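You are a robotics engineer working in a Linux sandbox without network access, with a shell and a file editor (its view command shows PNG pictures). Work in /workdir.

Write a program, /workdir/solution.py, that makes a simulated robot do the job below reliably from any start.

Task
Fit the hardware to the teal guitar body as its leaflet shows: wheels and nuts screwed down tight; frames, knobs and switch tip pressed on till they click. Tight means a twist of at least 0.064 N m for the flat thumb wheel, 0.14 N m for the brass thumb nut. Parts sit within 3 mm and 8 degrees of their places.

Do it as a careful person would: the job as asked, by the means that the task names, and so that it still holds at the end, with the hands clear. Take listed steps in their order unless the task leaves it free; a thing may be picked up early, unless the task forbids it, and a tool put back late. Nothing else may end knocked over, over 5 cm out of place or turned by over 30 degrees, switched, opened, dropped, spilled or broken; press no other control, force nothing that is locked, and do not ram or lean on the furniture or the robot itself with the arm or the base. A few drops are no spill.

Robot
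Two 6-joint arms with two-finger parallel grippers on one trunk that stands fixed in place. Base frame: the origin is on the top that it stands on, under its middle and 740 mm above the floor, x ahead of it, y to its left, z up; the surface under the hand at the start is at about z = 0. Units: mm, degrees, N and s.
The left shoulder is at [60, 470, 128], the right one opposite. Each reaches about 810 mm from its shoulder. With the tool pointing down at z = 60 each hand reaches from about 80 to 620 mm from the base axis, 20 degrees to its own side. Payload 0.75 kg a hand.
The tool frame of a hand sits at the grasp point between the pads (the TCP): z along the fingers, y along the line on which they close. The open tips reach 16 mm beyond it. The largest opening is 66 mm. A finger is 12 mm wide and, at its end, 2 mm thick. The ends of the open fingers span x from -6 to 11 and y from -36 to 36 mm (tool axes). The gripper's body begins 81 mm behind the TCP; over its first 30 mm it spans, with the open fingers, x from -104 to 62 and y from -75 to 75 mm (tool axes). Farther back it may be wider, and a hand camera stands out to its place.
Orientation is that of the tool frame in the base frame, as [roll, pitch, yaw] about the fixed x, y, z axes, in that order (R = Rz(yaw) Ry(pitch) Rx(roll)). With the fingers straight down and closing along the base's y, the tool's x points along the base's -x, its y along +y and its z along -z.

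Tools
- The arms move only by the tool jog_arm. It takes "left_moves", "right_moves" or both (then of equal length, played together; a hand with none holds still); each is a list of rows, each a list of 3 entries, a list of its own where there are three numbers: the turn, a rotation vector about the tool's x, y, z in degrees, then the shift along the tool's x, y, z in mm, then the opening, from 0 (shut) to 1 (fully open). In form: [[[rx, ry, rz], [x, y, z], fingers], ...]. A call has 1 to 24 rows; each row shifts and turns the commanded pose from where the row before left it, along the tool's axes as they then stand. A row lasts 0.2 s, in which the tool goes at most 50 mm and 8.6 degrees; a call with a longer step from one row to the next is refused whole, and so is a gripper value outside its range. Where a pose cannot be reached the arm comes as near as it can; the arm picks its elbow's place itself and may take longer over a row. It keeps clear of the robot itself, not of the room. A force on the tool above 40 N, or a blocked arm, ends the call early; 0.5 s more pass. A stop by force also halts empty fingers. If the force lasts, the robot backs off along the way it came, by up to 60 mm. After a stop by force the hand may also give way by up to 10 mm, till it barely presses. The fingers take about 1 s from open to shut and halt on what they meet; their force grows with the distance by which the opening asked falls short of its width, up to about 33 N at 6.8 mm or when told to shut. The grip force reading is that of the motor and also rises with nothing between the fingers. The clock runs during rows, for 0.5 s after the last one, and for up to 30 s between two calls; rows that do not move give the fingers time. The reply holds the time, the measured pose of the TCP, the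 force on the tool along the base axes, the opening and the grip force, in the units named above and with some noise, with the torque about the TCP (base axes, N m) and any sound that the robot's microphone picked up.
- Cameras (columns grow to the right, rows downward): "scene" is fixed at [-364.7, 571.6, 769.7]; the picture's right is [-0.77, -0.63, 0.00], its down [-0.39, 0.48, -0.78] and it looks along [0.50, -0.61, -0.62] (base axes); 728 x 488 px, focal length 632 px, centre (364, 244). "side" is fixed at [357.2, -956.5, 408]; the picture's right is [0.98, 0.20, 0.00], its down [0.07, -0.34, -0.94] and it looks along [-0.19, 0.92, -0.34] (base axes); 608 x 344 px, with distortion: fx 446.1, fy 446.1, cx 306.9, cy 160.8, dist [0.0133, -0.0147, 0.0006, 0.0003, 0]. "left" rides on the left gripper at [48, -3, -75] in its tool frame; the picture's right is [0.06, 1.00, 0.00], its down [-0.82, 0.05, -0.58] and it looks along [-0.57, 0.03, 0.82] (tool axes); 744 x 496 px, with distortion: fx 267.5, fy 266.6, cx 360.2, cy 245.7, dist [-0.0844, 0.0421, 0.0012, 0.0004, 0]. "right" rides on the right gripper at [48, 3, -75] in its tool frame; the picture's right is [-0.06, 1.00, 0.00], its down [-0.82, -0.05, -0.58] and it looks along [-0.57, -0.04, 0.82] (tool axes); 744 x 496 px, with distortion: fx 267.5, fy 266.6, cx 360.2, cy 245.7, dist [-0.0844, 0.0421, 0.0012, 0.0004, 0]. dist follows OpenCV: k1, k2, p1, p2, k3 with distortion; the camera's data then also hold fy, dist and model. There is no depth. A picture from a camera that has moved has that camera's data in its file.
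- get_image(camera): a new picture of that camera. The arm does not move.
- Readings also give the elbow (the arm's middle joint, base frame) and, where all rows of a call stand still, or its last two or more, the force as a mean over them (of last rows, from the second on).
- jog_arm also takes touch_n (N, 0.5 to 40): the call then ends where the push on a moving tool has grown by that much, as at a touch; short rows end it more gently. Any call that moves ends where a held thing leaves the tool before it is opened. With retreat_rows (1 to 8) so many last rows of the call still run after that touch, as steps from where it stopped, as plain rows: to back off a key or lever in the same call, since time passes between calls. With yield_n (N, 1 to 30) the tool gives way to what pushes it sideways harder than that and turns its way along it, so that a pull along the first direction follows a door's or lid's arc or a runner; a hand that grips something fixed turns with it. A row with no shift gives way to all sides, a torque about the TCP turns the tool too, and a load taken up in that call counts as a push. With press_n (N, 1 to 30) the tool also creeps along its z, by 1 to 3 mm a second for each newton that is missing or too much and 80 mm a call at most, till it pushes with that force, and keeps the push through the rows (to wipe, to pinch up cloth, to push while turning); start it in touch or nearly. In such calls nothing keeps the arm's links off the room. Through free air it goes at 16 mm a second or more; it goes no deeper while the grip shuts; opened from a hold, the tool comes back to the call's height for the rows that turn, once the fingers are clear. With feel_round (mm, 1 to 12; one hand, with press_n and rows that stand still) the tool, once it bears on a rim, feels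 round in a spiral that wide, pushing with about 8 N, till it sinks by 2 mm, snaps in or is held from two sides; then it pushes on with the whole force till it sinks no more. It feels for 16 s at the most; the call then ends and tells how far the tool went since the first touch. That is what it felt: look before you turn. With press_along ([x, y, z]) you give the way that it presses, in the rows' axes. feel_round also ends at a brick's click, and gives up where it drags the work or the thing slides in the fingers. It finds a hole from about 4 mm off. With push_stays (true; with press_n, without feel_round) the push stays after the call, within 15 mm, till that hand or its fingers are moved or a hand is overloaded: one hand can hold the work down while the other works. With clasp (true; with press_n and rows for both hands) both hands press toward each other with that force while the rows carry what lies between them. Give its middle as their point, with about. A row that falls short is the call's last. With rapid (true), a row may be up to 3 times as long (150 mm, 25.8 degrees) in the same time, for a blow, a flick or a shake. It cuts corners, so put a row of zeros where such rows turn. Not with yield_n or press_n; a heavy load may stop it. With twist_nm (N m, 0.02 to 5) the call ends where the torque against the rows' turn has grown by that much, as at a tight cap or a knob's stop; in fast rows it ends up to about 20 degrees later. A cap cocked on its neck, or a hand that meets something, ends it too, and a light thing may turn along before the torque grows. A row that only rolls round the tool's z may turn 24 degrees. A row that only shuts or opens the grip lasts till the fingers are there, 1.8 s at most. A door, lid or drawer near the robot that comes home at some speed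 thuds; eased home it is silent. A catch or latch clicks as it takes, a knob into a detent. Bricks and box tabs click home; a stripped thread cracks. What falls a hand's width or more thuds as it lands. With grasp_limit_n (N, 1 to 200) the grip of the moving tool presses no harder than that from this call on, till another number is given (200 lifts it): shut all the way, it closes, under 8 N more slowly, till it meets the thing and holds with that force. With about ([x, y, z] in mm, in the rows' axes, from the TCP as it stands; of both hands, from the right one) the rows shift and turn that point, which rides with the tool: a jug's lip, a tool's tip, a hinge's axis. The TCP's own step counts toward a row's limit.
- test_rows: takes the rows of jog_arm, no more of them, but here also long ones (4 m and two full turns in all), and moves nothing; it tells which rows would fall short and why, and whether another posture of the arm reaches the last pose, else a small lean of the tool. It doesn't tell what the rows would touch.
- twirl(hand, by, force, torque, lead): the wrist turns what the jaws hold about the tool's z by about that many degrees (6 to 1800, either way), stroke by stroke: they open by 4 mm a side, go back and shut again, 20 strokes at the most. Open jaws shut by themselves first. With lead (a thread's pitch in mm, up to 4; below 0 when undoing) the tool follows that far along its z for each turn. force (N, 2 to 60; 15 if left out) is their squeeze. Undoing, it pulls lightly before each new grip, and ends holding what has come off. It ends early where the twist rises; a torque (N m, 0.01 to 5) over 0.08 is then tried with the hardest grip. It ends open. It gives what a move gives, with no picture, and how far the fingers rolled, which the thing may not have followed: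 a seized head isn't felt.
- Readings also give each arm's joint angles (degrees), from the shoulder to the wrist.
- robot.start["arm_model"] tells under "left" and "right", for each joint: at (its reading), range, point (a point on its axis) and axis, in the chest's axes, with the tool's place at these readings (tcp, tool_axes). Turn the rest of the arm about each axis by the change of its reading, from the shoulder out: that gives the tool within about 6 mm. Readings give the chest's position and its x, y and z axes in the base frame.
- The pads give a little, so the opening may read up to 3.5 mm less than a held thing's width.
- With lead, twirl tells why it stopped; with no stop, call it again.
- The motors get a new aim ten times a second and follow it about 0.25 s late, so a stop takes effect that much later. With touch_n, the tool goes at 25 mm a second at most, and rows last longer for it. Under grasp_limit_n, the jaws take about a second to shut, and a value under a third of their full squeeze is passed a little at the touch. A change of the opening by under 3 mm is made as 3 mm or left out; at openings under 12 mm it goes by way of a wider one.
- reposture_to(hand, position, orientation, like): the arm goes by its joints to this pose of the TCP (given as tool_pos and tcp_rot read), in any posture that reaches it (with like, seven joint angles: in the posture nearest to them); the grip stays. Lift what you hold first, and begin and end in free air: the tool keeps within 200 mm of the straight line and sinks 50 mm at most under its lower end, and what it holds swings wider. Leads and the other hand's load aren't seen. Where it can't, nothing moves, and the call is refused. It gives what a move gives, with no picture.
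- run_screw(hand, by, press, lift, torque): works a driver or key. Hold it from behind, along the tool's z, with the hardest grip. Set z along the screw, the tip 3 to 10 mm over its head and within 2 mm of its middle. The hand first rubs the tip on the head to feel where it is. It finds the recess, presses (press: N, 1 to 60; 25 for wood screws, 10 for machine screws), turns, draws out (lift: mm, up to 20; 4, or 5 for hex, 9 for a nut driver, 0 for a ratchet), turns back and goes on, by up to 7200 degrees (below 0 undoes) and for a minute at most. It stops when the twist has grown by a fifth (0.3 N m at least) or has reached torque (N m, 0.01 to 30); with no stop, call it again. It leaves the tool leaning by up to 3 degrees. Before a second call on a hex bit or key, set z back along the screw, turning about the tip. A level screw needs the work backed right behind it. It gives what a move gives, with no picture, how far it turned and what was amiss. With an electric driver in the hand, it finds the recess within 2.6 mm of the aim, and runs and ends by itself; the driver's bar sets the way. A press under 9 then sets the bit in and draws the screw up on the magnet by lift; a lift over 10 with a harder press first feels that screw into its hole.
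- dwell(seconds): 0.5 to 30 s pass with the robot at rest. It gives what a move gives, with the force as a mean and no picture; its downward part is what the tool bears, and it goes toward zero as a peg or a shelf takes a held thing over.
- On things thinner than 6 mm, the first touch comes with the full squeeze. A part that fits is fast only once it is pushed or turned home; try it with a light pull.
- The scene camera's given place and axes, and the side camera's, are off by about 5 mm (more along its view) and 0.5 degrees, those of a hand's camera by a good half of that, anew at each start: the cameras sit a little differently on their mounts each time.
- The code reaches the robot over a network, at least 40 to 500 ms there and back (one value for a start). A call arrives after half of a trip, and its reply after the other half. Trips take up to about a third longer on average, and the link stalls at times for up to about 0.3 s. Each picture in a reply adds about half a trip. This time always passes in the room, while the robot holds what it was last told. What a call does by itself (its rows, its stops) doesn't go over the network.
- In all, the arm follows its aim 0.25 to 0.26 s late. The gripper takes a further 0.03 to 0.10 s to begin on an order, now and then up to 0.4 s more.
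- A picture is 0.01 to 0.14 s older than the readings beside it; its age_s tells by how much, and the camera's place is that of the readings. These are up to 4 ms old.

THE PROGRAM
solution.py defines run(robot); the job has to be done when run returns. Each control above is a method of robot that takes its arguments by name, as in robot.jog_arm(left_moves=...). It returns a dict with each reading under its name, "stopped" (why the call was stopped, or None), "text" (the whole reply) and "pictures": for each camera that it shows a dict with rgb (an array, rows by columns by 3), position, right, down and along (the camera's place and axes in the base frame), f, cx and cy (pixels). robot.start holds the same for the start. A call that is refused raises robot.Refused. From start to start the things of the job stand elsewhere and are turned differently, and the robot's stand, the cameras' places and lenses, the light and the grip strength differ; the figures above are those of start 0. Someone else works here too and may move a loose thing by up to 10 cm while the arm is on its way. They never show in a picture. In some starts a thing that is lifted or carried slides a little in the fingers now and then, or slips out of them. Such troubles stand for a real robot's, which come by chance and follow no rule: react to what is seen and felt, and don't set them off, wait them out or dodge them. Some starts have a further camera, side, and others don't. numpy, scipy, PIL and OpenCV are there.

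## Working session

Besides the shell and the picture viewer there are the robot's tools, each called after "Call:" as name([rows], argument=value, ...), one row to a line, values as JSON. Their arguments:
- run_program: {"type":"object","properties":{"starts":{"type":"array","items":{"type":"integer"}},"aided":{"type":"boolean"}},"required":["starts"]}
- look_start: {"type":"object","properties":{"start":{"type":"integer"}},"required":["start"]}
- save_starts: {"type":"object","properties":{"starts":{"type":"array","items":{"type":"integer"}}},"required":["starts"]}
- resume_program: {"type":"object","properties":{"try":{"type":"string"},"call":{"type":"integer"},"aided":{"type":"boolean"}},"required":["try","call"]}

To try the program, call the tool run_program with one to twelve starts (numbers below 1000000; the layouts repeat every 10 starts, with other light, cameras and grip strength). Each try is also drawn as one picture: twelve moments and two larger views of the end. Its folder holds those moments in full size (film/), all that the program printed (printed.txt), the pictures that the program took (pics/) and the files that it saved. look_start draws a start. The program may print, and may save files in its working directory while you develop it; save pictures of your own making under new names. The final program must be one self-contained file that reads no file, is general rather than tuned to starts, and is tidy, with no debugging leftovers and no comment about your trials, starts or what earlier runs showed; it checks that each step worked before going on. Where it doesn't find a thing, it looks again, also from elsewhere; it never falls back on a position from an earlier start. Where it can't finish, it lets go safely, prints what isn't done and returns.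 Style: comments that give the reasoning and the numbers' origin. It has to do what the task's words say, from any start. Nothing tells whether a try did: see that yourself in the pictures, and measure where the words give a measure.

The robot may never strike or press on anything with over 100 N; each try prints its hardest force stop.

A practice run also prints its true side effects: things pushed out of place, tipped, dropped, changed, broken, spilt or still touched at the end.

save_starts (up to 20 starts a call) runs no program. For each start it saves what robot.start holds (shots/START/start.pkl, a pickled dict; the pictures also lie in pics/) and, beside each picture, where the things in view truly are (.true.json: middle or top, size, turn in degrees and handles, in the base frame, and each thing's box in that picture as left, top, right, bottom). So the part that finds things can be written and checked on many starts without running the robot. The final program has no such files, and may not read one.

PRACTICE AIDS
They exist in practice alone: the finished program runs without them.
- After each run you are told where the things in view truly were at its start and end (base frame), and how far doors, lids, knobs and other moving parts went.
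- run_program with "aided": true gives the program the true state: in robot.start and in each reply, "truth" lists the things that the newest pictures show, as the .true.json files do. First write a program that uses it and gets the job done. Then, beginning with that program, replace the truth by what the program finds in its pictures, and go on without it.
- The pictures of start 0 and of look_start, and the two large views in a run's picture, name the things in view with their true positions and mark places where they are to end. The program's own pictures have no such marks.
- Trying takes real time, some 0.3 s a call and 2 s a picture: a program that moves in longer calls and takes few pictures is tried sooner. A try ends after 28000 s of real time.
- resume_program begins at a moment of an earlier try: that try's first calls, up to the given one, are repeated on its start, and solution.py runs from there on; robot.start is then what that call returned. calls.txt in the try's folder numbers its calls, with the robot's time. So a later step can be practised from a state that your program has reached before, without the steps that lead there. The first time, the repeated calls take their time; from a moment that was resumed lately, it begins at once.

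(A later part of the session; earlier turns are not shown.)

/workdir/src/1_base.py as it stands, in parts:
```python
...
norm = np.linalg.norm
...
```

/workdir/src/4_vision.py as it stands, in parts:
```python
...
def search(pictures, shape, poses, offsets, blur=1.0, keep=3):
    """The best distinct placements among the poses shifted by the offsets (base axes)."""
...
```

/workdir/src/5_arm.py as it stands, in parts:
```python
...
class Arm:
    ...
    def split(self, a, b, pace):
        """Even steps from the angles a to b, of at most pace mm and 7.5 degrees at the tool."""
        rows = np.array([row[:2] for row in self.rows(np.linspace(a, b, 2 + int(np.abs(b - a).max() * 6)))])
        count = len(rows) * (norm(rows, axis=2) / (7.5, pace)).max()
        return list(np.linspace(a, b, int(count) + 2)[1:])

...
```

```bash
cd /workdir; cat tmp/raw.py | head -20; python3 tmp/raw.py 028_start107 164-176 260-270 | cut -c1-260; grep -h "plan black pickup" runs/02[2-7]_start*7/notes.txt | cut -c1-200; ls runs/028_start107/film | head -20
```

```text
exec(open('tmp/ld.py').read())
rs=[[int(x) for x in (a.split('-')*2)[:2]] for a in sys.argv[2:]]
for n,name,k,r in log(sys.argv[1]):
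    if name in('get_image','test_rows') or not any(a<=n<=b for a,b in rs): continue
    s='left' if 'left_moves' in k else 'right'; rows=k.get(s+'_moves',[])
    print(n,len(rows),np.sum([r_[1] for r_ in rows],0).round(1),np.sum([r_[0] for r_ in rows],0).round(1),{a:b for a,b in k.items() if 'moves' not in a},r[s+'_tool_pos'],r[s+'_tcp_rot'],r[s+'_width'],r[s+'_force'],'t',r['clock'])
165 24 [ 123.7 -144.5   77.4] [ 27.   18.2 155.5] {} [97.4, 97.4, 109.5] [-148.6, 28.7, 33.1] 65.4 [2.5, -6.9, -0.2] t 181.6
166 9 [ -3.5 -33.2  76.1] [  5.4 -11.1  43.7] {} [37.4, 133.9, 75.2] [179.1, 53.2, -20.6] 65.4 [0.4, -0.4, 2.4] t 184.0
169 2 [ 9.3 -1.6 12.8] [-0.8 -1.5 -0. ] {} [32.9, 138.1, 59.6] [178.7, 54.3, -20.5] 65.4 [1.2, -1.1, 3.9] t 185.3
172 2 [7.8 1.5 1.8] [-0.3 -0.2  0.2] {} [33.0, 139.0, 51.8] [179.1, 55.2, -20.5] 65.4 [-2.0, 4.6, 2.3] t 186.5
173 2 [6.4 0.7 4.1] [-0.3  0.4  0.1] {} [33.0, 136.7, 44.0] [178.2, 54.8, -21.0] 65.4 [-0.5, 2.2, 1.5] t 187.5
174 2 [ 6.1 -2.7  4. ] [ 0.4  0.2 -0.3] {} [33.1, 135.8, 42.0] [176.6, 54.7, -22.7] 65.2 [-0.5, 1.0, 8.6] t 188.5
175 2 [-4.9  3.1 -3.9] [-0.3  0.3  0.5] {} [33.0, 135.8, 42.2] [177.0, 54.7, -22.2] 65.2 [0.9, 0.1, 2.2] t 189.4
176 5 [-25.6   3.1 -19.8] [-0.3  0.4  0.2] {} [33.1, 136.5, 67.4] [178.1, 54.6, -20.8] 65.4 [-1.2, 0.0, -3.7] t 191.0
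262 2 [ 7.1 -1.2  2.4] [-0.4 -0.3 -0. ] {} [31.9, 137.3, 51.9] [178.8, 55.1, -19.8] 65.4 [0.2, -1.5, 1.9] t 285.8
263 2 [7.2 1.9 1.6] [0.4 0.6 0.4] {} [33.0, 136.9, 44.4] [179.3, 55.2, -19.9] 65.4 [-2.5, 4.9, 2.7] t 286.8
264 2 [ 4.9 -0.4  5.4] [-0.3 -0.1 -0.3] {} [32.7, 134.0, 42.3] [177.9, 54.9, -20.7] 65.2 [0.5, -0.1, 7.7] t 287.8
265 7 [ 3.3 -2.4  3.4] [ 0.4 -0.1 -0.5] {} [30.4, 134.3, 42.2] [177.1, 55.8, -21.3] 65.5 [-0.9, 0.2, 14.7] t 289.8
266 7 [ 4.5 -2.8  1.5] [ 0.7  0.8 -0.9] {} [30.6, 135.4, 42.1] [178.1, 55.6, -20.6] 65.7 [-3.3, 1.4, 20.5] t 291.7
267 7 [ 4.5 -1.7  1.4] [ 0.3  0.6 -0.5] {} [27.0, 132.8, 39.1] [177.1, 55.0, -21.6] 65.9 [-5.0, 0.0, 16.6] t 293.7
268 7 [-0.  0.  0.] [-0.  0. -0.] {} [37.5, 140.1, 22.1] [-178.1, 53.5, -17.5] 33.4 [0.2, -3.8, 1.3] t 296.1
269 21 [  55.5 -137.1  -43.5] [ 1.6  1.6 -2.1] {} [143.8, 244.5, 21.3] [-174.7, 52.5, -14.7] 33.4 [-1.0, -1.5, 14.1] t 300.9
270 2 [-0.6 -3.7 -7.7] [ 0.8  1.2 -1.5] {} [146.3, 248.8, 21.7] [-171.4, 52.3, -12.1] 33.4 [-4.2, -0.5, 6.0] t 301.9
[163] plan black pickup left 8.6 (28.6 143.7 -1.5|0.2 -0.5 34.4) tool (35.5 140.9 35.7|0.0 -50.0 159.4) shove (128.6 223.7 -1.5|0.2 -0.5 34.4)
[194] plan black pickup left 2.0 (116.7 227.3 -0.7|0.1 0.0 67.6) tool (123.3 224.7 36.7|-0.0 20.1 -22.4) fit 
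[160] plan black pickup left 9.2 (29.1 142.5 -1.1|0.3 -0.2 34.2) tool (36.8 139.4 35.4|0.0 -55.0 159.2) shove (129.1 242.5 -1.1|0.3 -0.2 34.2)
[167] plan black pickup left 9.2 (29.0 141.4 -0.7|0.2 -0.2 34.4) tool (36.7 138.4 35.8|0.0 -55.0 159.4) shove (129.0 241.4 -0.7|0.2 -0.2 34.4)
[197] plan black pickup left 2.1 (128.3 241.5 -0.4|0.3 -0.0 66.9) tool (134.9 238.7 37.0|0.1 20.3 -23.1) fit 
00_0s.png
01_19s.png
02_62s.png
03_85s.png
04_108s.png
05_196s.png
06_248s.png
07_355s.png
08_440s.png
09_545s.png
10_747s.png
11_818s.png
```

```bash
cd /workdir; for f in runs/02[0-8]*/notes.txt; do awk -v f=$f '/=====/{k=$3" "$4" "$5} /TROUBLE the held thing left/{print "##",f,$1,k; w=1; print "   prev:", substr(prev,1,110)} w&&/seek|inspect|spot/{print "   ",substr($0,1,200); w=0} {if($0!~/ < /)prev=$0}' $f; done
```

```text
(no output)
```

```bash
cd /workdir; python3 - <<'E'
import glob,re
for f in sorted(glob.glob('runs/02[0-8]*/notes.txt')):
    L=open(f).read().split('\n'); k=''
    for i,l in enumerate(L):
        if '=====' in l: k=l.split('=====')[1]
        if 'TROUBLE' in l and ('left the tool' in l or 'between the fingers' in l):
            prev=[x for x in L[:i] if ' < ' not in x][-1]
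            nxt=[x for x in L[i:] if re.search(r'\] +(seek|inspect)',x)][:1]
            print(f[5:-10],k,l[:60],'\n    prev',prev[:90],'\n    next',(nxt or [''])[0][:230])
E
```

```text
020_start4  8 thumb nut 0 [583] TROUBLE stopped in row 5 (right hand): the held thing  
    prev [582] shut 17.5 [0.47 0.07 0.21] 
    next [692] inspect (-0.00 -0.21 0.93|0.87 -0.67 -0.00) 0.98 56 T[298.0, -152.0] yaw 105.0 tilt 0 z [57.0, 69.0]
021_start1  6 tailpiece   [450] TROUBLE stopped in row 5 (right hand): the held thing  
    prev [449] shut 18.2 [-0.54 -0.49 -0.68] 
    next [470] seek tailpiece ['(260.1 -273.4 -0.2|0.0 0.0 107.0)'] T[253.0, -274.0] yaw -74.0 tilt 0 z [0.0, 12.0]
021_start1  14 black knob   [1222] TROUBLE it is not between the fingers 
    prev [1221] at grip [-0.16 -0.08 -0.1 ] 
    next [1241] seek black knob ['(251.4 513.4 42.1|-0.1 0.1 0.1)'] T[604.0, -350.0] yaw -155.0 tilt 0 z [0.0, 16.0] T[47.0, -192.0] yaw -124.0 tilt 0 z [0.0, 16.0] T[133.0, -267.0] yaw -155.0 tilt 0 z [0.0, 16.0] T[230.0, -145.0] yaw -64.
021_start1  14 black knob   [1250] TROUBLE it is not between the fingers 
    prev [1249] at grip [-1.14 -0.01  0.63] 
    next [1269] seek black knob ['(249.9 501.3 42.1|-0.1 0.0 -0.0)'] T[604.0, -350.0] yaw -155.0 tilt 0 z [0.0, 16.0] T[47.0, -192.0] yaw -124.0 tilt 0 z [0.0, 16.0] T[133.0, -267.0] yaw -155.0 tilt 0 z [0.0, 16.0] T[230.0, -145.0] yaw -64
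021_start1  14 black knob   [1278] TROUBLE it is not between the fingers 
    prev [1277] at grip [-0.31  0.43  0.4 ] 
    next [1297] seek black knob ['(250.4 501.9 42.1|-0.1 0.0 0.0)'] T[604.0, -350.0] yaw -155.0 tilt 0 z [0.0, 16.0] T[47.0, -192.0] yaw -124.0 tilt 0 z [0.0, 16.0] T[133.0, -267.0] yaw -155.0 tilt 0 z [0.0, 16.0] T[230.0, -145.0] yaw -64.
021_start1  14 black knob   [1308] TROUBLE it is not between the fingers 
    prev [1307] at grip [ 0.31 -0.03  0.07] 
    next [1327] seek black knob ['(187.4 556.4 42.2|-0.0 0.0 -0.0)'] T[604.0, -350.0] yaw -155.0 tilt 0 z [0.0, 16.0] T[47.0, -192.0] yaw -124.0 tilt 0 z [0.0, 16.0] T[133.0, -267.0] yaw -155.0 tilt 0 z [0.0, 16.0] T[230.0, -145.0] yaw -64
021_start1  14 black knob   [1336] TROUBLE it is not between the fingers 
    prev [1335] at grip [-0.67  0.56  0.64] 
    next [1355] seek black knob ['(298.9 505.0 41.7|0.0 0.4 0.2)'] T[604.0, -350.0] yaw -155.0 tilt 0 z [0.0, 16.0] T[47.0, -192.0] yaw -124.0 tilt 0 z [0.0, 16.0] T[133.0, -267.0] yaw -155.0 tilt 0 z [0.0, 16.0] T[230.0, -145.0] yaw -64.0
021_start1  14 black knob   [1384] TROUBLE it is not between the fingers 
    prev [1383] at grip [-0.16 -0.43 -0.23] 
    next [1403] seek black knob ['(241.5 500.8 42.0|-0.0 0.0 0.0)'] T[604.0, -350.0] yaw -155.0 tilt 0 z [0.0, 16.0] T[47.0, -192.0] yaw -124.0 tilt 0 z [0.0, 16.0] T[133.0, -267.0] yaw -155.0 tilt 0 z [0.0, 16.0] T[230.0, -145.0] yaw -64.
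021_start1  14 black knob   [1412] TROUBLE it is not between the fingers 
    prev [1411] at grip [0.13 0.15 0.48] 
    next [1431] seek black knob ['(187.7 555.8 42.2|-0.0 0.0 0.0)'] T[604.0, -350.0] yaw -155.0 tilt 0 z [0.0, 16.0] T[47.0, -192.0] yaw -124.0 tilt 0 z [0.0, 16.0] T[133.0, -267.0] yaw -155.0 tilt 0 z [0.0, 16.0] T[230.0, -145.0] yaw -64.
021_start1  14 black knob   [1440] TROUBLE it is not between the fingers 
    prev [1439] at grip [-0.04  1.02  0.3 ] 
    next 
022_start22  12 switch tip   [827] TROUBLE it is not between the fingers 
    prev [826]   again [0.41 0.15 0.84] 
    next [832] inspect (-0.03 -0.33 0.17|0.60 0.79 -0.00) 0.61 32 
022_start22  12 switch tip   [850] TROUBLE it is not between the fingers 
    prev [849] at grip [ 0.51  0.31 -0.22] 
    next [855] inspect (0.19 0.82 3.14|-17.16 1.59 -0.22) 0.86 24 
022_start22  12 switch tip   [898] TROUBLE it is not between the fingers 
    prev [897] at grip [ 0.38 -0.5   0.15] 
    next [903] inspect (-0.25 0.08 0.13|17.38 0.93 0.12) 0.72 22 
022_start22  12 switch tip   [974] TROUBLE it is not between the fingers 
    prev [973]   again [ 0.55 -0.32  0.62] 
    next [979] inspect (-0.15 -0.29 0.15|0.55 1.12 0.00) 0.61 32 
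022_start22  12 switch tip held  [1077] TROUBLE it is not between the fingers 
    prev [1076]   again [-0.08  1.49 -0.59] 
    next [1082] inspect (0.42 0.26 -0.06|0.18 0.25 -0.00) 0.52 33 
023_start30  1 black pickup   [179] TROUBLE stopped in row 4 (left hand): the held thing l 
    prev [177] shut 37.2 [-0.69 -0.26 -0.03] 
    next [198] seek black pickup ['(279.8 239.8 -0.4|0.1 -0.0 133.3)'] T[339.0, 29.0] yaw -90.0 tilt 0 z [24.0, 58.0] T[283.0, 240.0] yaw -47.0 tilt 0 z [0.0, 34.0]
023_start37  12 switch tip   [884] TROUBLE stopped in row 5 (right hand): the held thing  
    prev [883] push 16 [ 0.07 -1.65 -1.6 ] [ 8.57 15.53 19.  ] 11.2 [] 
    next [889] inspect (-0.39 2.72 4.40|1.59 1.14 -0.00) 1.12 37 
023_start41  9 thumb nut   [737] TROUBLE it is not between the fingers 
    prev [736]   again [ 0.63  0.74 -0.43] 
    next 
023_start41  9 thumb nut  placed [748] TROUBLE it is not between the fingers 
    prev [747]   again [ 0.29  0.31 -0.67] 
    next 
023_start41  9 thumb nut  placed [759] TROUBLE it is not between the fingers 
    prev [758]   again [-0.31 -0.06  0.01] 
    next 
023_start41  9 thumb nut  placed [771] TROUBLE it is not between the fingers 
    prev [770]   again [-0.12  0.58  0.33] 
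    next 
023_start41  9 thumb nut  placed [782] TROUBLE it is not between the fingers 
    prev [781]   again [ 0.15  0.7  -0.54] 
    next 
023_start41  9 thumb nut  placed [793] TROUBLE it is not between the fingers 
    prev [792]   again [0.3  0.52 0.66] 
    next 
023_start41  9 thumb nut  placed [795] TROUBLE stopped in row 2 (right hand): the held thing  
    prev [793] TROUBLE it is not between the fingers 
    next 
023_start41  9 thumb nut  placed [806] TROUBLE it is not between the fingers 
    prev [805]   again [-0.45 -0.7  -0.8 ] 
    next 
023_start41  9 thumb nut  placed [817] TROUBLE it is not between the fingers 
    prev [816]   again [-0.42 -0.49 -0.31] 
    next 
023_start41  9 thumb nut  placed [828] TROUBLE it is not between the fingers 
    prev [827]   again [-0.32  0.24  0.43] 
    next 
023_start41  9 thumb nut  placed [839] TROUBLE it is not between the fingers 
    prev [838]   again [-0.36  0.46 -0.25] 
    next 
023_start41  9 thumb nut  placed [850] TROUBLE it is not between the fingers 
    prev [849]   again [-0.77 -0.52  0.8 ] 
    next 
023_start41  9 thumb nut  placed [861] TROUBLE it is not between the fingers 
    prev [860]   again [-0.32  0.3   0.95] 
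    next 
023_start41  9 thumb nut  placed [872] TROUBLE it is not between the fingers 
    prev [871]   again [ 0.65 -0.    0.21] 
    next 
024_start32  8 thumb nut   [628] TROUBLE stopped in row 2 (right hand): the held thing  
    prev [584] stroke left 30 tw 0.15 w 16.9 [-3.8 -6.9  2.3] T[293.0, -156.0] yaw -44.0 tilt 0 z [ 
    next [633] inspect (-0.50 -0.04 1.42|1.06 -0.88 -0.00) 1.02 60 T[292.0, -156.0] yaw -125.0 tilt 0 z [57.0, 69.0]
024_start32  12 switch tip   [889] TROUBLE stopped in row 5 (right hand): the held thing  
    prev [888] push 16 [-0.3  -1.23 -0.37] [ 4.78 10.75 18.57] 11.2 [] 
    next [894] inspect (0.03 1.64 4.05|-0.02 -0.44 -0.00) 1.08 44 
024_start55  8 thumb nut   [565] TROUBLE stopped in row 5 (right hand): the held thing  
    prev [563] TROUBLE it has not caught its thread 
    next [570] inspect (-0.09 -0.51 4.20|0.46 0.46 0.00) 1.02 73 T[292.0, -157.0] yaw -40.0 tilt 0 z [63.0, 75.0]
024_start58  12 switch tip held  [896] TROUBLE stopped in row 4 (right hand): the held thing  
    prev [895] push 24 [-3.99 -3.67 -6.37] [ 4.78  5.25 17.52] 10.3 [] 
    next [901] inspect (-0.15 0.29 0.60|1.22 -0.47 0.00) 1.22 39 
024_start59  8 thumb nut   [517] TROUBLE stopped in row 5 (right hand): the held thing  
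    prev [515] TROUBLE it has not caught its thread 
    next [522] inspect (-0.23 -0.23 3.95|0.19 0.30 0.00) 0.97 71 T[292.0, -156.0] yaw 139.0 tilt 0 z [63.0, 75.0]
024_start59  12 switch tip   [865] TROUBLE stopped in row 6 (right hand): the held thing  
    prev [864] push 16 [ 0.   -1.5  -1.49] [ 1.87  9.14 17.08] 11.1 [] 
    next [870] inspect (-0.16 1.68 2.76|2.16 0.21 0.00) 1.08 43 
024_start60  12 switch tip   [860] TROUBLE stopped in row 6 (right hand): the held thing  
    prev [859] push 16 [-0.23 -1.82 -1.76] [ 2.1   8.   17.09] 11.0 [] 
    next [865] inspect (0.27 0.07 2.61|-0.86 1.74 0.00) 0.97 39 
025_start73  9 thumb nut   [604] TROUBLE stopped in row 5 (right hand): the held thing  
    prev [603] shut 17.1 [-0.39 -0.09 -0.27] 
    next [623] seek thumb nut ['(215.8 -452.1 0.1|-0.0 0.0 0.0)'] T[299.0, -152.0] yaw 129.0 tilt 0 z [57.0, 69.0] T[226.0, -450.0] yaw 67.0 tilt 0 z [0.0, 12.0]
026_start75  12 switch tip   [1281] TROUBLE it is not between the fingers 
    prev [1280] at grip [-0.55 -0.41 -1.13] 
    next [1300] seek switch tip ['(295.3 1.8 58.2|90.0 -0.0 179.4)'] 
026_start75  12 switch tip   [1463] TROUBLE it is not between the fingers 
    prev [1462] at grip [-0.09 -0.86 -0.36] 
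    next [1482] seek switch tip ['(295.8 44.1 58.2|90.0 0.0 -2.1)'] 
026_start75  12 switch tip   [1494] TROUBLE it is not between the fingers 
    prev [1493] at grip [ 0.56 -0.46  1.38] 
    next [1513] seek switch tip ['(295.8 44.0 58.3|90.0 -0.0 -2.3)'] 
026_start75  12 switch tip   [1524] TROUBLE it is not between the fingers 
    prev [1523] at grip [ 0.29 -1.12 -0.08] 
    next 
026_start80  12 switch tip   [1043] TROUBLE it is not between the fingers 
    prev [1042] at grip [ 0.18 -0.13  1.2 ] 
    next [1062] seek switch tip [] 
026_start82  12 switch tip   [898] TROUBLE it is not between the fingers 
    prev [897] at grip [ 0.56  0.99 -0.46] 
    next [917] seek switch tip ['(297.6 5.0 58.2|90.0 0.0 179.2)'] 
026_start82  12 switch tip   [927] TROUBLE it is not between the fingers 
    prev [926] at grip [ 0.02 -0.49 -0.14] 
    next [946] seek switch tip ['(294.9 2.3 64.3|90.0 0.0 178.8)'] 
026_start82  12 switch tip   [1023] TROUBLE it is not between the fingers 
    prev [1022] at grip [-0.56  0.12 -0.87] 
    next [1042] seek switch tip ['(298.9 46.1 58.2|90.0 -0.0 -2.5)'] 
026_start82  12 switch tip   [1052] TROUBLE it is not between the fingers 
    prev [1051] at grip [-0.6  1.   0.1] 
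    next [1071] seek switch tip [] 
026_start89  0 silver pickup   [172] TROUBLE stopped in row 6 (left hand): the held thing l 
    prev [170] shut 37.2 [-0.34  0.1   0.04] 
    next [191] seek silver pickup ['(136.9 236.6 -1.6|-0.6 0.5 45.5)'] T[140.0, 238.0] yaw 46.0 tilt 0 z [0.0, 34.0] T[87.0, 90.0] yaw -35.0 tilt 0 z [0.0, 34.0]
027_start89  7 bridge   [506] TROUBLE stopped in row 5 (right hand): the held thing  
    prev [505] shut 13.0 [0.47 0.21 0.43] 
    next [525] seek bridge ['(490.9 -381.6 -0.6|0.0 -0.2 21.4)'] T[499.0, -380.0] yaw 22.0 tilt 0 z [0.0, 14.0]
028_start100  0 silver pickup   [144] TROUBLE stopped in row 5 (left hand): the held thing l 
    prev [143] shut 37.5 [-0.42 -0.06 -0.21] 
    next [163] seek silver pickup ['(84.2 196.6 -2.1|-0.4 0.7 64.2)'] T[86.0, 197.0] yaw 64.0 tilt 0 z [0.0, 34.0] T[299.0, 231.0] yaw -29.0 tilt 0 z [0.0, 34.0]
028_start101  7 bridge   [509] TROUBLE stopped in row 4 (right hand): the held thing  
    prev [507] shut 12.9 [-0.04 -0.02 -0.26] 
    next [528] seek bridge ['(142.6 -162.1 -0.8|0.0 -0.3 8.7)'] T[136.0, -162.0] yaw -172.0 tilt 0 z [0.0, 14.0]
028_start103  12 switch tip   [845] TROUBLE it is not between the fingers 
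    prev [844] at grip [ 0.42  0.15 -0.29] 
    next [864] seek switch tip ['(324.7 -395.2 6.2|90.0 -0.0 -152.0)'] 
```

```bash
cd /workdir; python3 - <<'E'
import glob,re,numpy as np
for key in ('at grip','again','hover'):
    v=[]
    for f in sorted(glob.glob('runs/02[5-8]*/notes.txt')):
        for l in open(f):
            m=re.match(r'\[\d+\] +'+key+r' \[(.*?)\]',l)
            if m: v.append(np.array(m.group(1).split(),float)-(0,0,3*(key=='hover')))
    n=np.sort(np.linalg.norm(v,axis=1)); print(key,len(n),n[len(n)//2].round(2),n[-8:].round(1))
E
awk -F'[][]' '$2>=140 && $2<=200' runs/028_start100/notes.txt | grep -v "rack" | cut -c1-180;  awk '/===== 12 /{p=1} /===== 13/{p=0} p' runs/028_start103/notes.txt | grep -v "rack\|in hand\|body\|lower" | cut -c1-180 | head -40; awk -F'[][]' '$2>=240 && $2<=285' runs/028_start105/notes.txt | grep -v "rack" | cut -c1-180
```

```text
at grip 632 0.89 [1.8 1.9 2.  2.1 2.2 2.6 2.7 7.3]
again 399 0.93 [1.9 2.1 2.2 2.3 2.5 2.6 2.8 3.7]
hover 505 1.03 [3.7 4.3 4.7 5.  5.8 5.8 7.2 8.3]
[142] at grip [ 0.09 -0.42  0.25]
[143] shut 37.5 [-0.42 -0.06 -0.21]
[144]   <  row 5: the held thing left the tool [cmd=meas]
[144] TROUBLE stopped in row 5 (left hand): the held thing left the tool
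[148] ===== 0 silver pickup  
[163]    cand silver pickup (84.2 196.6 -2.1|-0.4 0.7 64.2) 0.74 0.0 0.7 4
[163] seek silver pickup ['(84.2 196.6 -2.1|-0.4 0.7 64.2)'] T[86.0, 197.0] yaw 64.0 tilt 0 z [0.0, 34.0] T[299.0, 231.0] yaw -29.0 tilt 0 z [0.0, 34.0]
[164] plan silver pickup left 2.4 (84.2 196.6 -2.1|-0.4 0.7 64.2) tool (91.2 193.7 34.7|-0.8 24.6 -26.2) fit 
[166] spot (0.00 0.14 -1.14|0.20 0.04 0.19) z -3.8 0.73 272 T[86.0, 197.0] yaw 64.0 tilt 0 z [0.0, 34.0]
[181]    cand silver pickup (84.1 196.0 -2.0|-0.4 0.9 64.2) 0.79 0.0 0.5 4
[181] seek silver pickup ['(84.1 196.0 -2.0|-0.4 0.9 64.2)'] T[86.0, 197.0] yaw 64.0 tilt 0 z [0.0, 34.0] T[299.0, 231.0] yaw -29.0 tilt 0 z [0.0, 34.0]
[182] plan silver pickup left 2.4 (84.1 196.0 -2.0|-0.4 0.9 64.2) tool (91.2 193.2 34.8|-0.9 24.6 -26.2) fit 
[184] spot (-0.61 -0.19 -1.95|0.20 -0.02 0.35) z -4.6 0.9 272 T[86.0, 197.0] yaw 64.0 tilt 0 z [0.0, 34.0]
[187] spot (0.14 0.10 0.41|0.17 -0.04 -0.06) z -4.3 0.77 272 T[86.0, 197.0] yaw 64.0 tilt 0 z [0.0, 34.0]
[191] at grip [-0.27 -0.22  0.25]
[192] shut 37.5 [-0.29 -0.12 -0.31]
[196] in hand (1.58 -0.01 -2.57|-0.57 0.87 -0.20) 0.53 249 w 37.5
[196]   body (0.20 0.62 -0.47|0.06 -0.22 -0.02) 0.96 273
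[198] in hand (0.01 -0.05 -0.30|0.15 -0.94 0.13) 0.64 496 w 37.5
[198]   body (-0.41 0.21 0.03|-0.11 0.03 0.02) 0.98 215
[200] in hand (-0.00 -0.04 -0.31|0.09 -0.95 0.10) 0.63 744 w 37.5
[200]   body (0.31 -0.12 0.06|0.02 0.03 -0.01) 0.96 192
[810] ===== 12 switch tip  
[812] plan switch tip right 1.1 (322.7 -393.8 6.2|90.0 0.0 -164.8) tool (322.9 -383.8 18.7|0.0 -0.0 -2.8) shove (282.7 -393.8 6.2|90.0 0.0 -164.8)
[815] spot (3.23 6.70 2.68|0.02 4.88 0.00) z 6.6 0.94 31 
[818] spot (1.16 0.34 -2.02|0.16 -1.12 0.00) z 6.9 0.69 37 
[833]    cand switch tip (321.5 -393.8 6.2|90.0 0.0 -165.2) 0.88 0.0 0.4 4
[833]    cand switch tip (313.6 -374.9 6.3|90.0 -0.0 29.4) 0.71 0.03 0.4 4
[833]    cand switch tip (515.8 -268.5 6.4|90.0 0.0 -152.7) 0.69 0.85 0.2 2
[833] seek switch tip ['(321.5 -393.8 6.2|90.0 0.0 -165.2)'] 
[835] plan switch tip right 1.3 (321.5 -393.8 6.2|90.0 0.0 -165.2) tool (321.8 -383.8 20.7|0.0 0.0 -3.2) shove (281.5 -393.8 6.2|90.0 0.0 -165.2)
[837] spot (1.78 6.53 2.15|0.02 4.95 -0.00) z 6.4 0.83 31 
[840] spot (0.84 0.17 -1.86|0.13 0.30 -0.00) z 6.6 0.66 37 
[844] at grip [ 0.42  0.15 -0.29]
[845] TROUBLE it is not between the fingers
[849] ===== 12 switch tip  
[864]    cand switch tip (324.7 -395.2 6.2|90.0 -0.0 -152.0) 0.86 0.0 0.6 4
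[864] seek switch tip ['(324.7 -395.2 6.2|90.0 -0.0 -152.0)'] 
[866] plan switch tip right 1.4 (324.7 -395.2 6.2|90.0 -0.0 -152.0) tool (323.7 -385.2 20.9|0.0 5.0 10.0) shove (284.7 -395.2 6.2|90.0 -0.0 -152.0)
[868] spot (0.20 -1.82 -0.45|-0.05 -1.07 0.00) z -1.9 0.98 31 
[871] spot (-0.34 -1.53 -0.11|-0.04 -1.28 0.00) z -3.4 1.22 31 
[875] at grip [ 0.72  0.19 -0.19]
[876] shut 20.8 [ 0.62 -0.01 -0.39]
[877] shoved [0.63 0.28 0.95] [ 0.4 -0.2  3. ] 20.8
[895]    cand switch tip (282.6 -396.7 6.2|90.0 -0.0 -152.5) 0.76 0.05 0.4 4
[895] seek switch tip ['(282.6 -396.7 6.2|90.0 -0.0 -152.5)'] 
[896] plan switch tip right 20.5 (282.6 -396.7 6.2|90.0 -0.0 -152.5) tool (278.9 -389.6 18.7|-0.0 -0.0 -62.5) regrip (515.2 -410.9 6.3|90.0 0.0 -30.0)
[898] spot (2.11 -0.88 1.10|-0.07 -8.61 -0.00) z -1.0 0.69 39 
[913]    cand switch tip (282.6 -396.7 6.2|90.0 -0.0 -152.3) 0.81 0.05 0.9 4
[913] seek switch tip ['(282.6 -396.7 6.2|90.0 -0.0 -152.3)'] 
[914] plan switch tip right 20.5 (282.6 -396.7 6.2|90.0 -0.0 -152.3) tool (278.9 -389.7 18.7|-0.0 0.0 -62.3) regrip (515.2 -410.9 6.3|90.0 0.0 -30.0)
[916] spot (1.85 -1.35 0.90|-0.04 -7.95 -0.00) z -1.4 0.77 38 
[919] spot (-0.07 -1.82 -0.93|-0.16 1.71 0.00) z -3.3 0.73 40 
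[924] at grip [ 1.11  1.01 -0.17]
[925] shut 11.2 [ 1.99  1.11 -0.5 ]
[935] put down (515.2 -410.9 6.3|90.0 0.0 -30.0) sunk 1.0
[939] plan switch tip right 17.4 (515.3 -412.6 6.3|90.0 0.0 -30.0) tool (506.1 -428.6 19.0|0.0 -50.0 60.0) regrip (270.0 -420.0 0.0|0.0 0.0 -120.0)
[941] spot (-2.11 -1.67 -0.34|-0.47 -0.49 0.03) z -1.7 1.03 44 
[944] spot (-0.23 0.66 1.02|-0.27 -0.45 -0.01) z -1.0 0.88 57 
[948] at grip [-0.56 -0.06  0.52]
[949] shut 11.2 [-0.87 -0.54  0.13]
[962] put down (270.0 -420.0 0.0|0.0 0.0 -120.0) sunk 0.7
[244] at grip [0.2  0.   0.18]
[245] shut 45.8 [ 0.18  0.59 -1.03]
[250] in hand (0.31 0.03 2.54|0.36 0.48 0.00) 0.81 332 w 45.8
[250]   body (-1.78 -0.63 0.30|-0.00 0.31 -0.05) 0.9 262
[250]   pickup (0.31 0.57 -0.02|-0.04 0.01 0.44) 0.81
[252] in hand (0.04 0.00 0.12|0.06 -0.10 0.01) 0.84 664 w 45.8
[252]   body (0.32 0.25 0.16|0.02 -0.03 0.03) 0.91 245
[252]   pickup (0.30 0.54 -0.05|-0.04 0.01 0.45) 0.82
[254] in hand (0.05 -0.03 0.15|-0.09 -0.12 -0.01) 0.84 996 w 45.8
[254]   body (0.26 -0.01 -0.17|-0.01 0.03 0.00) 0.9 247
[254]   pickup (0.30 0.46 -0.06|-0.04 0.01 0.48) 0.8
[255] hover [-0.39 -0.09  4.07]
[258]     lower 7.0 [ 0.33 -1.98  0.14] [ 1.9 -7.3  9.9]
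[262]     lower 7.0 [-6.39  2.24 -4.38] [ 3.07 -3.12  4.9 ]
[262] lowered [-6.39  2.24 -4.38] of 15.3 T[333.0, -57.0] yaw -89.0 tilt 6 z [49.0, 68.0]
[262] TROUBLE it did not go onto its place
[264] ===== 3 pickup frame held 
[266] in hand (-0.29 -0.02 -0.42|0.31 9.79 0.46) 0.8 333 w 45.9
[266]   body (-0.19 -0.47 0.50|0.03 0.32 -0.03) 0.88 251
[266]   pickup (0.64 0.77 -0.01|-0.06 0.03 -0.08) 0.81
[268] in hand (-0.26 -0.06 -0.24|0.19 9.75 0.44) 0.8 666 w 45.9
[268]   body (-0.23 -0.04 -0.20|-0.04 -0.12 0.06) 0.88 251
[268]   pickup (0.72 0.77 -0.07|-0.12 0.02 -0.06) 0.73
[270] in hand (-0.25 -0.05 -0.18|0.18 9.77 0.42) 0.83 999 w 45.9
[270]   body (0.21 0.35 -0.08|0.05 0.00 -0.04) 0.9 240
[270]   pickup (0.72 0.82 -0.06|-0.11 0.03 -0.12) 0.85
[273] hover [-0.03 -0.44  2.96]
[274]     lower 7.0 [-0.25  0.89 -1.56] [ 0.1  1.5 -2.5]
[276]     lower 7.0 [-0.15 -0.46 -7.62] [ 0.6 -2.   2.1]
[278]     lower 7.0 [  1.7    0.48 -15.2 ] [  4.4 -10.9   7.1]
[282]     lower 7.0 [ -0.9    0.99 -15.09] [ 5.37 -7.2   8.14]
[282] lowered [  0.65   1.   -15.09] of 15.3 T[339.0, -57.0] yaw -90.0 tilt 1 z [42.0, 53.0]
[283] push 12 [ 0.13  0.04 -0.12] [ 5.56 -7.73  9.9 ] 45.9 []
[284] push 16 [ 0.06 -0.01 -0.22] [ 2.58  0.36 11.  ] 45.9 []
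[285] push 20 [-0.09  0.1  -0.34] [  8.44 -11.32  17.6 ] 45.8 []
```

```bash
cd /workdir; python3 - <<'E'
import glob,re,numpy as np
for f in sorted(glob.glob('runs/02[4-8]*/notes.txt')):
    L=[l for l in open(f).read().split('\n') if ' < ' not in l]
    for i,l in enumerate(L):
        m=re.match(r'\[\d+\] +plan (.*?) (left|right) \S+ \((\S+) (\S+) (\S+)\|(\S+) (\S+)',l)
        if m and 'spot' in L[i+1] and ' z ' in L[i+1]:
            z0=float(m.group(5))-(6.3 if abs(float(m.group(6)))>60 and 'tip' in m.group(1) else 0)
            z1=float(re.search(r' z (\S+)',L[i+1]).group(1))
            if abs(z1-z0)>4.2:
                print(f[5:-10],l.split()[0],m.group(1),m.group(3),m.group(4),'scan z %.1f'%z0,'|',*[re.sub(r'\(.*?\)','',x.split(']',1)[1])[:62]+'|' for x in L[i+1:i+4]])
        m=re.match(r'\[\d+\] +hover \[(.*?)\]',l)
        if m and np.linalg.norm(np.array(m.group(1).split(),float)-(0,0,3))>4:
            k=[x for x in L[:i] if '=====' in x][-1]; print('   HOVER',f[5:-10],k,l,L[i+1])
E
```

```text
   HOVER 024_start33 [131] ===== 0 silver pickup   [153] hover [-0.18  0.09 -2.26] [154]     lower 7.0 [ 2.52 -0.36 -9.49] [ 7.6 -9.   5.9]
   HOVER 024_start55 [229] ===== 3 pickup frame   [255] hover [ 1.95 -1.11 13.22] [256]     lower 7.0 [ 1.17  1.28 -0.58] [  6.3 -13.1   1.8]
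024_start55 [822] thumb nut 330.8 -447.9 scan z 5.0 |  spot  z 0.5 0.95 62 T[332.0, -442.0] yaw 68.0 tilt 36 z [-2.0|  spot  z 0.0 0.98 52 T[332.0, -442.0] yaw 68.0 tilt 36 z [-2.0|  at grip [-0.17  1.15 -0.29]|
   HOVER 024_start58 [806] ===== 12 switch tip   [849] hover [2.52 1.43 8.17] [850]     lower 7.0 [-0.2  -0.07  0.08] [5.4 3.5 4.5]
   HOVER 024_start64 [247] ===== 3 pickup frame   [268] hover [-1.35  0.67 -2.92] [270]     lower 7.0 [ -0.1   -0.33 -10.89] [ 1.3 -3.2  2.9]
024_start64 [763] switch tip 177.2 278.0 scan z 6.0 |  spot  z 0.0 0.29 54 |     rack  0.0 0|     rack  0.0 0|
   HOVER 025_start76 [173] ===== 1 black pickup   [194] hover [ 0.67  1.01 -1.16] [195]     lower 7.0 [-0.08  0.28 -8.09] [ 1.5 -5.3  1.2]
   HOVER 026_start75 [226] ===== 3 pickup frame   [249] hover [ 1.6  -0.54 11.16] [250]     lower 7.0 [2.33 0.5  6.75] [ 1.7 -4.6  1.3]
026_start75 [529] thumb nut 332.3 -446.1 scan z 7.9 |  spot  z -0.1 0.34 72 T[266.0, -436.0] yaw 73.0 tilt 0 z [0.0,|     rack  0.89 3|     rack  0.0 0|
   HOVER 026_start87 [131] ===== 0 silver pickup   [152] hover [-2.79  1.29 -0.49] [155]     lower 7.0 [-0.03  0.53 -7.64] [-0.89  0.61  0.76]
   HOVER 027_start93 [163] ===== 1 black pickup   [185] hover [1.89 0.3  8.5 ] [186]     lower 7.0 [-0.37  1.29 -3.03] [ 4.  -8.6  0.2]
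   HOVER 027_start93 [232] ===== 3 pickup frame   [256] hover [ 0.63  2.61 -2.1 ] [257]     lower 7.0 [ -0.95   1.17 -11.04] [ 2.1 -5.5  0.5]
027_start93 [786] switch tip 322.9 -392.3 scan z -0.1 |  spot  z 6.3 1.14 31 |  spot  z 5.2 0.66 37 |     rack  0.85 4|
027_start94 [762] switch tip 360.9 -413.5 scan z 5.9 |  spot  z 0.0 0.98 31 |  spot  z 0.3 0.87 31 |  TROUBLE the hand met something on its way down|
   HOVER 027_start96 [161] ===== 1 black pickup   [185] hover [-0.61 -1.04 10.07] [186]     lower 7.0 [2.03 0.21 5.11] [-0.7  1.3  0.1]
   HOVER 028_start100 [554] ===== 7 bridge   [578] hover [ 3.87 -2.74  4.64] [579]     lower 7.0 [ 2.61 -0.64 -1.49] [-0.1 -1.1  4.5]
028_start103 [812] switch tip 322.7 -393.8 scan z -0.1 |  spot  z 6.6 0.94 31 |  spot  z 6.9 0.69 37 |     rack  0.87 4|
028_start103 [835] switch tip 321.5 -393.8 scan z -0.1 |  spot  z 6.4 0.83 31 |  spot  z 6.6 0.66 37 |  at grip [ 0.42  0.15 -0.29]|
```

```bash
cd /workdir; python3 tmp/raw.py 028_start100 572-583 | cut -c1-200; echo; python3 tmp/raw.py 027_start96 179-187 | cut -c1-200; echo;  python3 tmp/raw.py 026_start75 243-251 | cut -c1-200; grep -A14 "===== 7 " runs/028_start100/notes.txt | grep plan; grep -A3 "===== 1 " runs/027_start96/notes.txt | grep plan
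```

```text
573 2 [ 5.4  3.4 13.9] [ 0.4 -0.4 -0.4] {} [341.8, -101.6, 94.8] [178.4, -1.9, 178.7] 13.2 [0.1, 0.0, 1.8] t 845.4
575 2 [-1.  -1.5  7.5] [-0.4  0.6  0.9] {} [340.0, -100.9, 86.8] [177.9, -2.3, 178.3] 13.2 [1.0, 0.7, 1.6] t 847.5
576 7 [-2.  -1.7 -0.6] [ 0.4 -0.2 -0.1] {} [341.8, -105.3, 86.8] [178.2, -2.2, 178.0] 13.2 [-0.4, 0.5, 1.3] t 849.8
577 7 [ 4.6  5.8 -0.2] [-0.1  0.3 -0.7] {} [339.5, -99.8, 86.5] [178.2, -2.6, 178.3] 13.2 [-0.1, 1.1, 2.4] t 852.0
578 7 [-5.2 -5.  -1.2] [ 0.1 -0.5  0.2] {} [345.0, -104.6, 88.8] [178.5, -2.0, 178.3] 13.2 [0.5, 1.2, 1.0] t 854.3
579 2 [4.1 2.7 7.2] [-0.3  0.3  0.4] {} [343.8, -102.6, 82.7] [178.3, -2.1, 177.7] 13.2 [-0.1, -1.1, 4.5] t 855.5
580 2 [-0.3 -0.2  6.1] [ 0.  -0.  -0.4] {} [344.0, -102.6, 81.6] [178.0, -2.0, 177.7] 13.2 [2.7, 0.8, 13.8] t 856.7
581 5 [-3.5 -5.6 -0. ] [1.1 0.1 0.8] {} [344.0, -102.6, 81.6] [178.0, -2.0, 177.7] 13.2 [-1.9, -1.1, 8.2] t 858.5
582 10 [0. 0. 0.] [-0. -0. -0.] {'press_n': 5, 'feel_round': 3, 'press_along': [np.float64(-0.015782237965339327), np.float64(-0.003357674305482199), np.float64(0.9998698150199673)]} [342.6, -101.3, 6
583 2 [-0.9 -2.2  4.9] [-2.2 -0.5 -0.7] {} [342.7, -101.7, 68.8] [177.8, -2.1, 177.8] 13.2 [1.3, 2.9, 8.7] t 867.9

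180 2 [ 4.  -9.1 -8.4] [ 2.  -0.6 -0.1] {} [345.2, -58.8, 86.3] [174.9, 22.6, 173.9] 37.4 [-1.1, 2.6, -4.0] t 216.7
182 2 [-0.1  0.8  2.1] [ 0.1 -0.6 -0.1] {} [346.2, -61.1, 84.8] [175.9, 23.2, 174.3] 37.4 [6.9, -17.2, -0.6] t 218.3
183 7 [1.3 2.5 0.4] [-0.7  0.2  0.3] {} [345.8, -57.3, 85.5] [175.3, 23.2, 174.1] 37.4 [6.0, -17.2, -0.7] t 220.4
184 7 [ 1.5 -1.3  1.4] [-0.1  0.4  0.1] {} [345.1, -59.1, 92.1] [175.8, 23.4, 174.5] 37.4 [4.9, -10.3, 1.2] t 222.4
185 7 [-1.3  1.6  3.1] [-0.2  0.1  0.1] {} [344.6, -59.2, 91.1] [175.6, 23.2, 173.9] 37.4 [3.0, -9.2, 1.0] t 224.5
186 2 [ 2.6  1.5 11.4] [-0.9  0.5 -0.1] {} [347.2, -58.0, 86.2] [175.6, 23.3, 174.6] 37.4 [-0.7, 1.3, 0.1] t 225.7
187 2 [ 5.6 -2.9  3. ] [0.2 0.1 0.8] {} [347.7, -58.7, 83.6] [175.8, 23.3, 174.5] 37.4 [1.1, -1.3, 2.1] t 226.7

244 2 [-10.9   0.1  11.8] [ 0.8 -0.4  0.9] {} [339.0, -56.6, 84.8] [-177.7, -20.4, -1.2] 46.1 [0.2, 1.4, 1.8] t 322.6
246 2 [ 1.6 -0.  -5.9] [-1.   0.7 -0. ] {} [336.9, -56.0, 76.0] [-177.3, -20.3, -1.8] 46.1 [5.6, -13.6, 0.9] t 324.2
247 7 [ 3.2 -0.5 -3.5] [-0.3  0.3 -0.4] {} [337.2, -55.7, 78.6] [-177.2, -20.5, -1.9] 46.1 [6.4, -14.6, 0.1] t 326.3
248 7 [ 2.4 -0.4 -0.9] [-0.4 -0.  -0.5] {} [336.3, -56.9, 82.5] [-178.2, -20.5, -1.8] 46.1 [3.9, -10.0, 0.4] t 328.4
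249 7 [ 1.1 -1.   3.8] [ 0.7  0.  -0.3] {} [339.4, -56.7, 88.5] [-178.4, -20.8, -0.7] 46.1 [2.6, -6.0, 1.6] t 330.4
250 2 [-6.3  0.8  6.1] [ 0.4 -0.2  1.4] {} [340.1, -55.7, 84.1] [-177.9, -21.0, -1.4] 46.1 [1.7, -4.6, 1.3] t 331.5
251 2 [-4.8  1.9  3.2] [-0.2 -0.2 -0.2] {} [338.5, -56.5, 78.6] [-178.0, -20.8, -1.7] 46.1 [2.5, -4.2, 1.7] t 332.6
[555] plan bridge right 0.0 (532.4 -347.9 -0.6|0.1 0.6 93.2) tool (535.4 -347.5 19.1|-0.6 0.1 3.2) fit 
[162] plan black pickup left 3.8 (571.8 320.3 -0.1|-0.2 -0.1 12.4) tool (571.4 321.7 39.4|0.1 -20.2 -77.6) fit 
```

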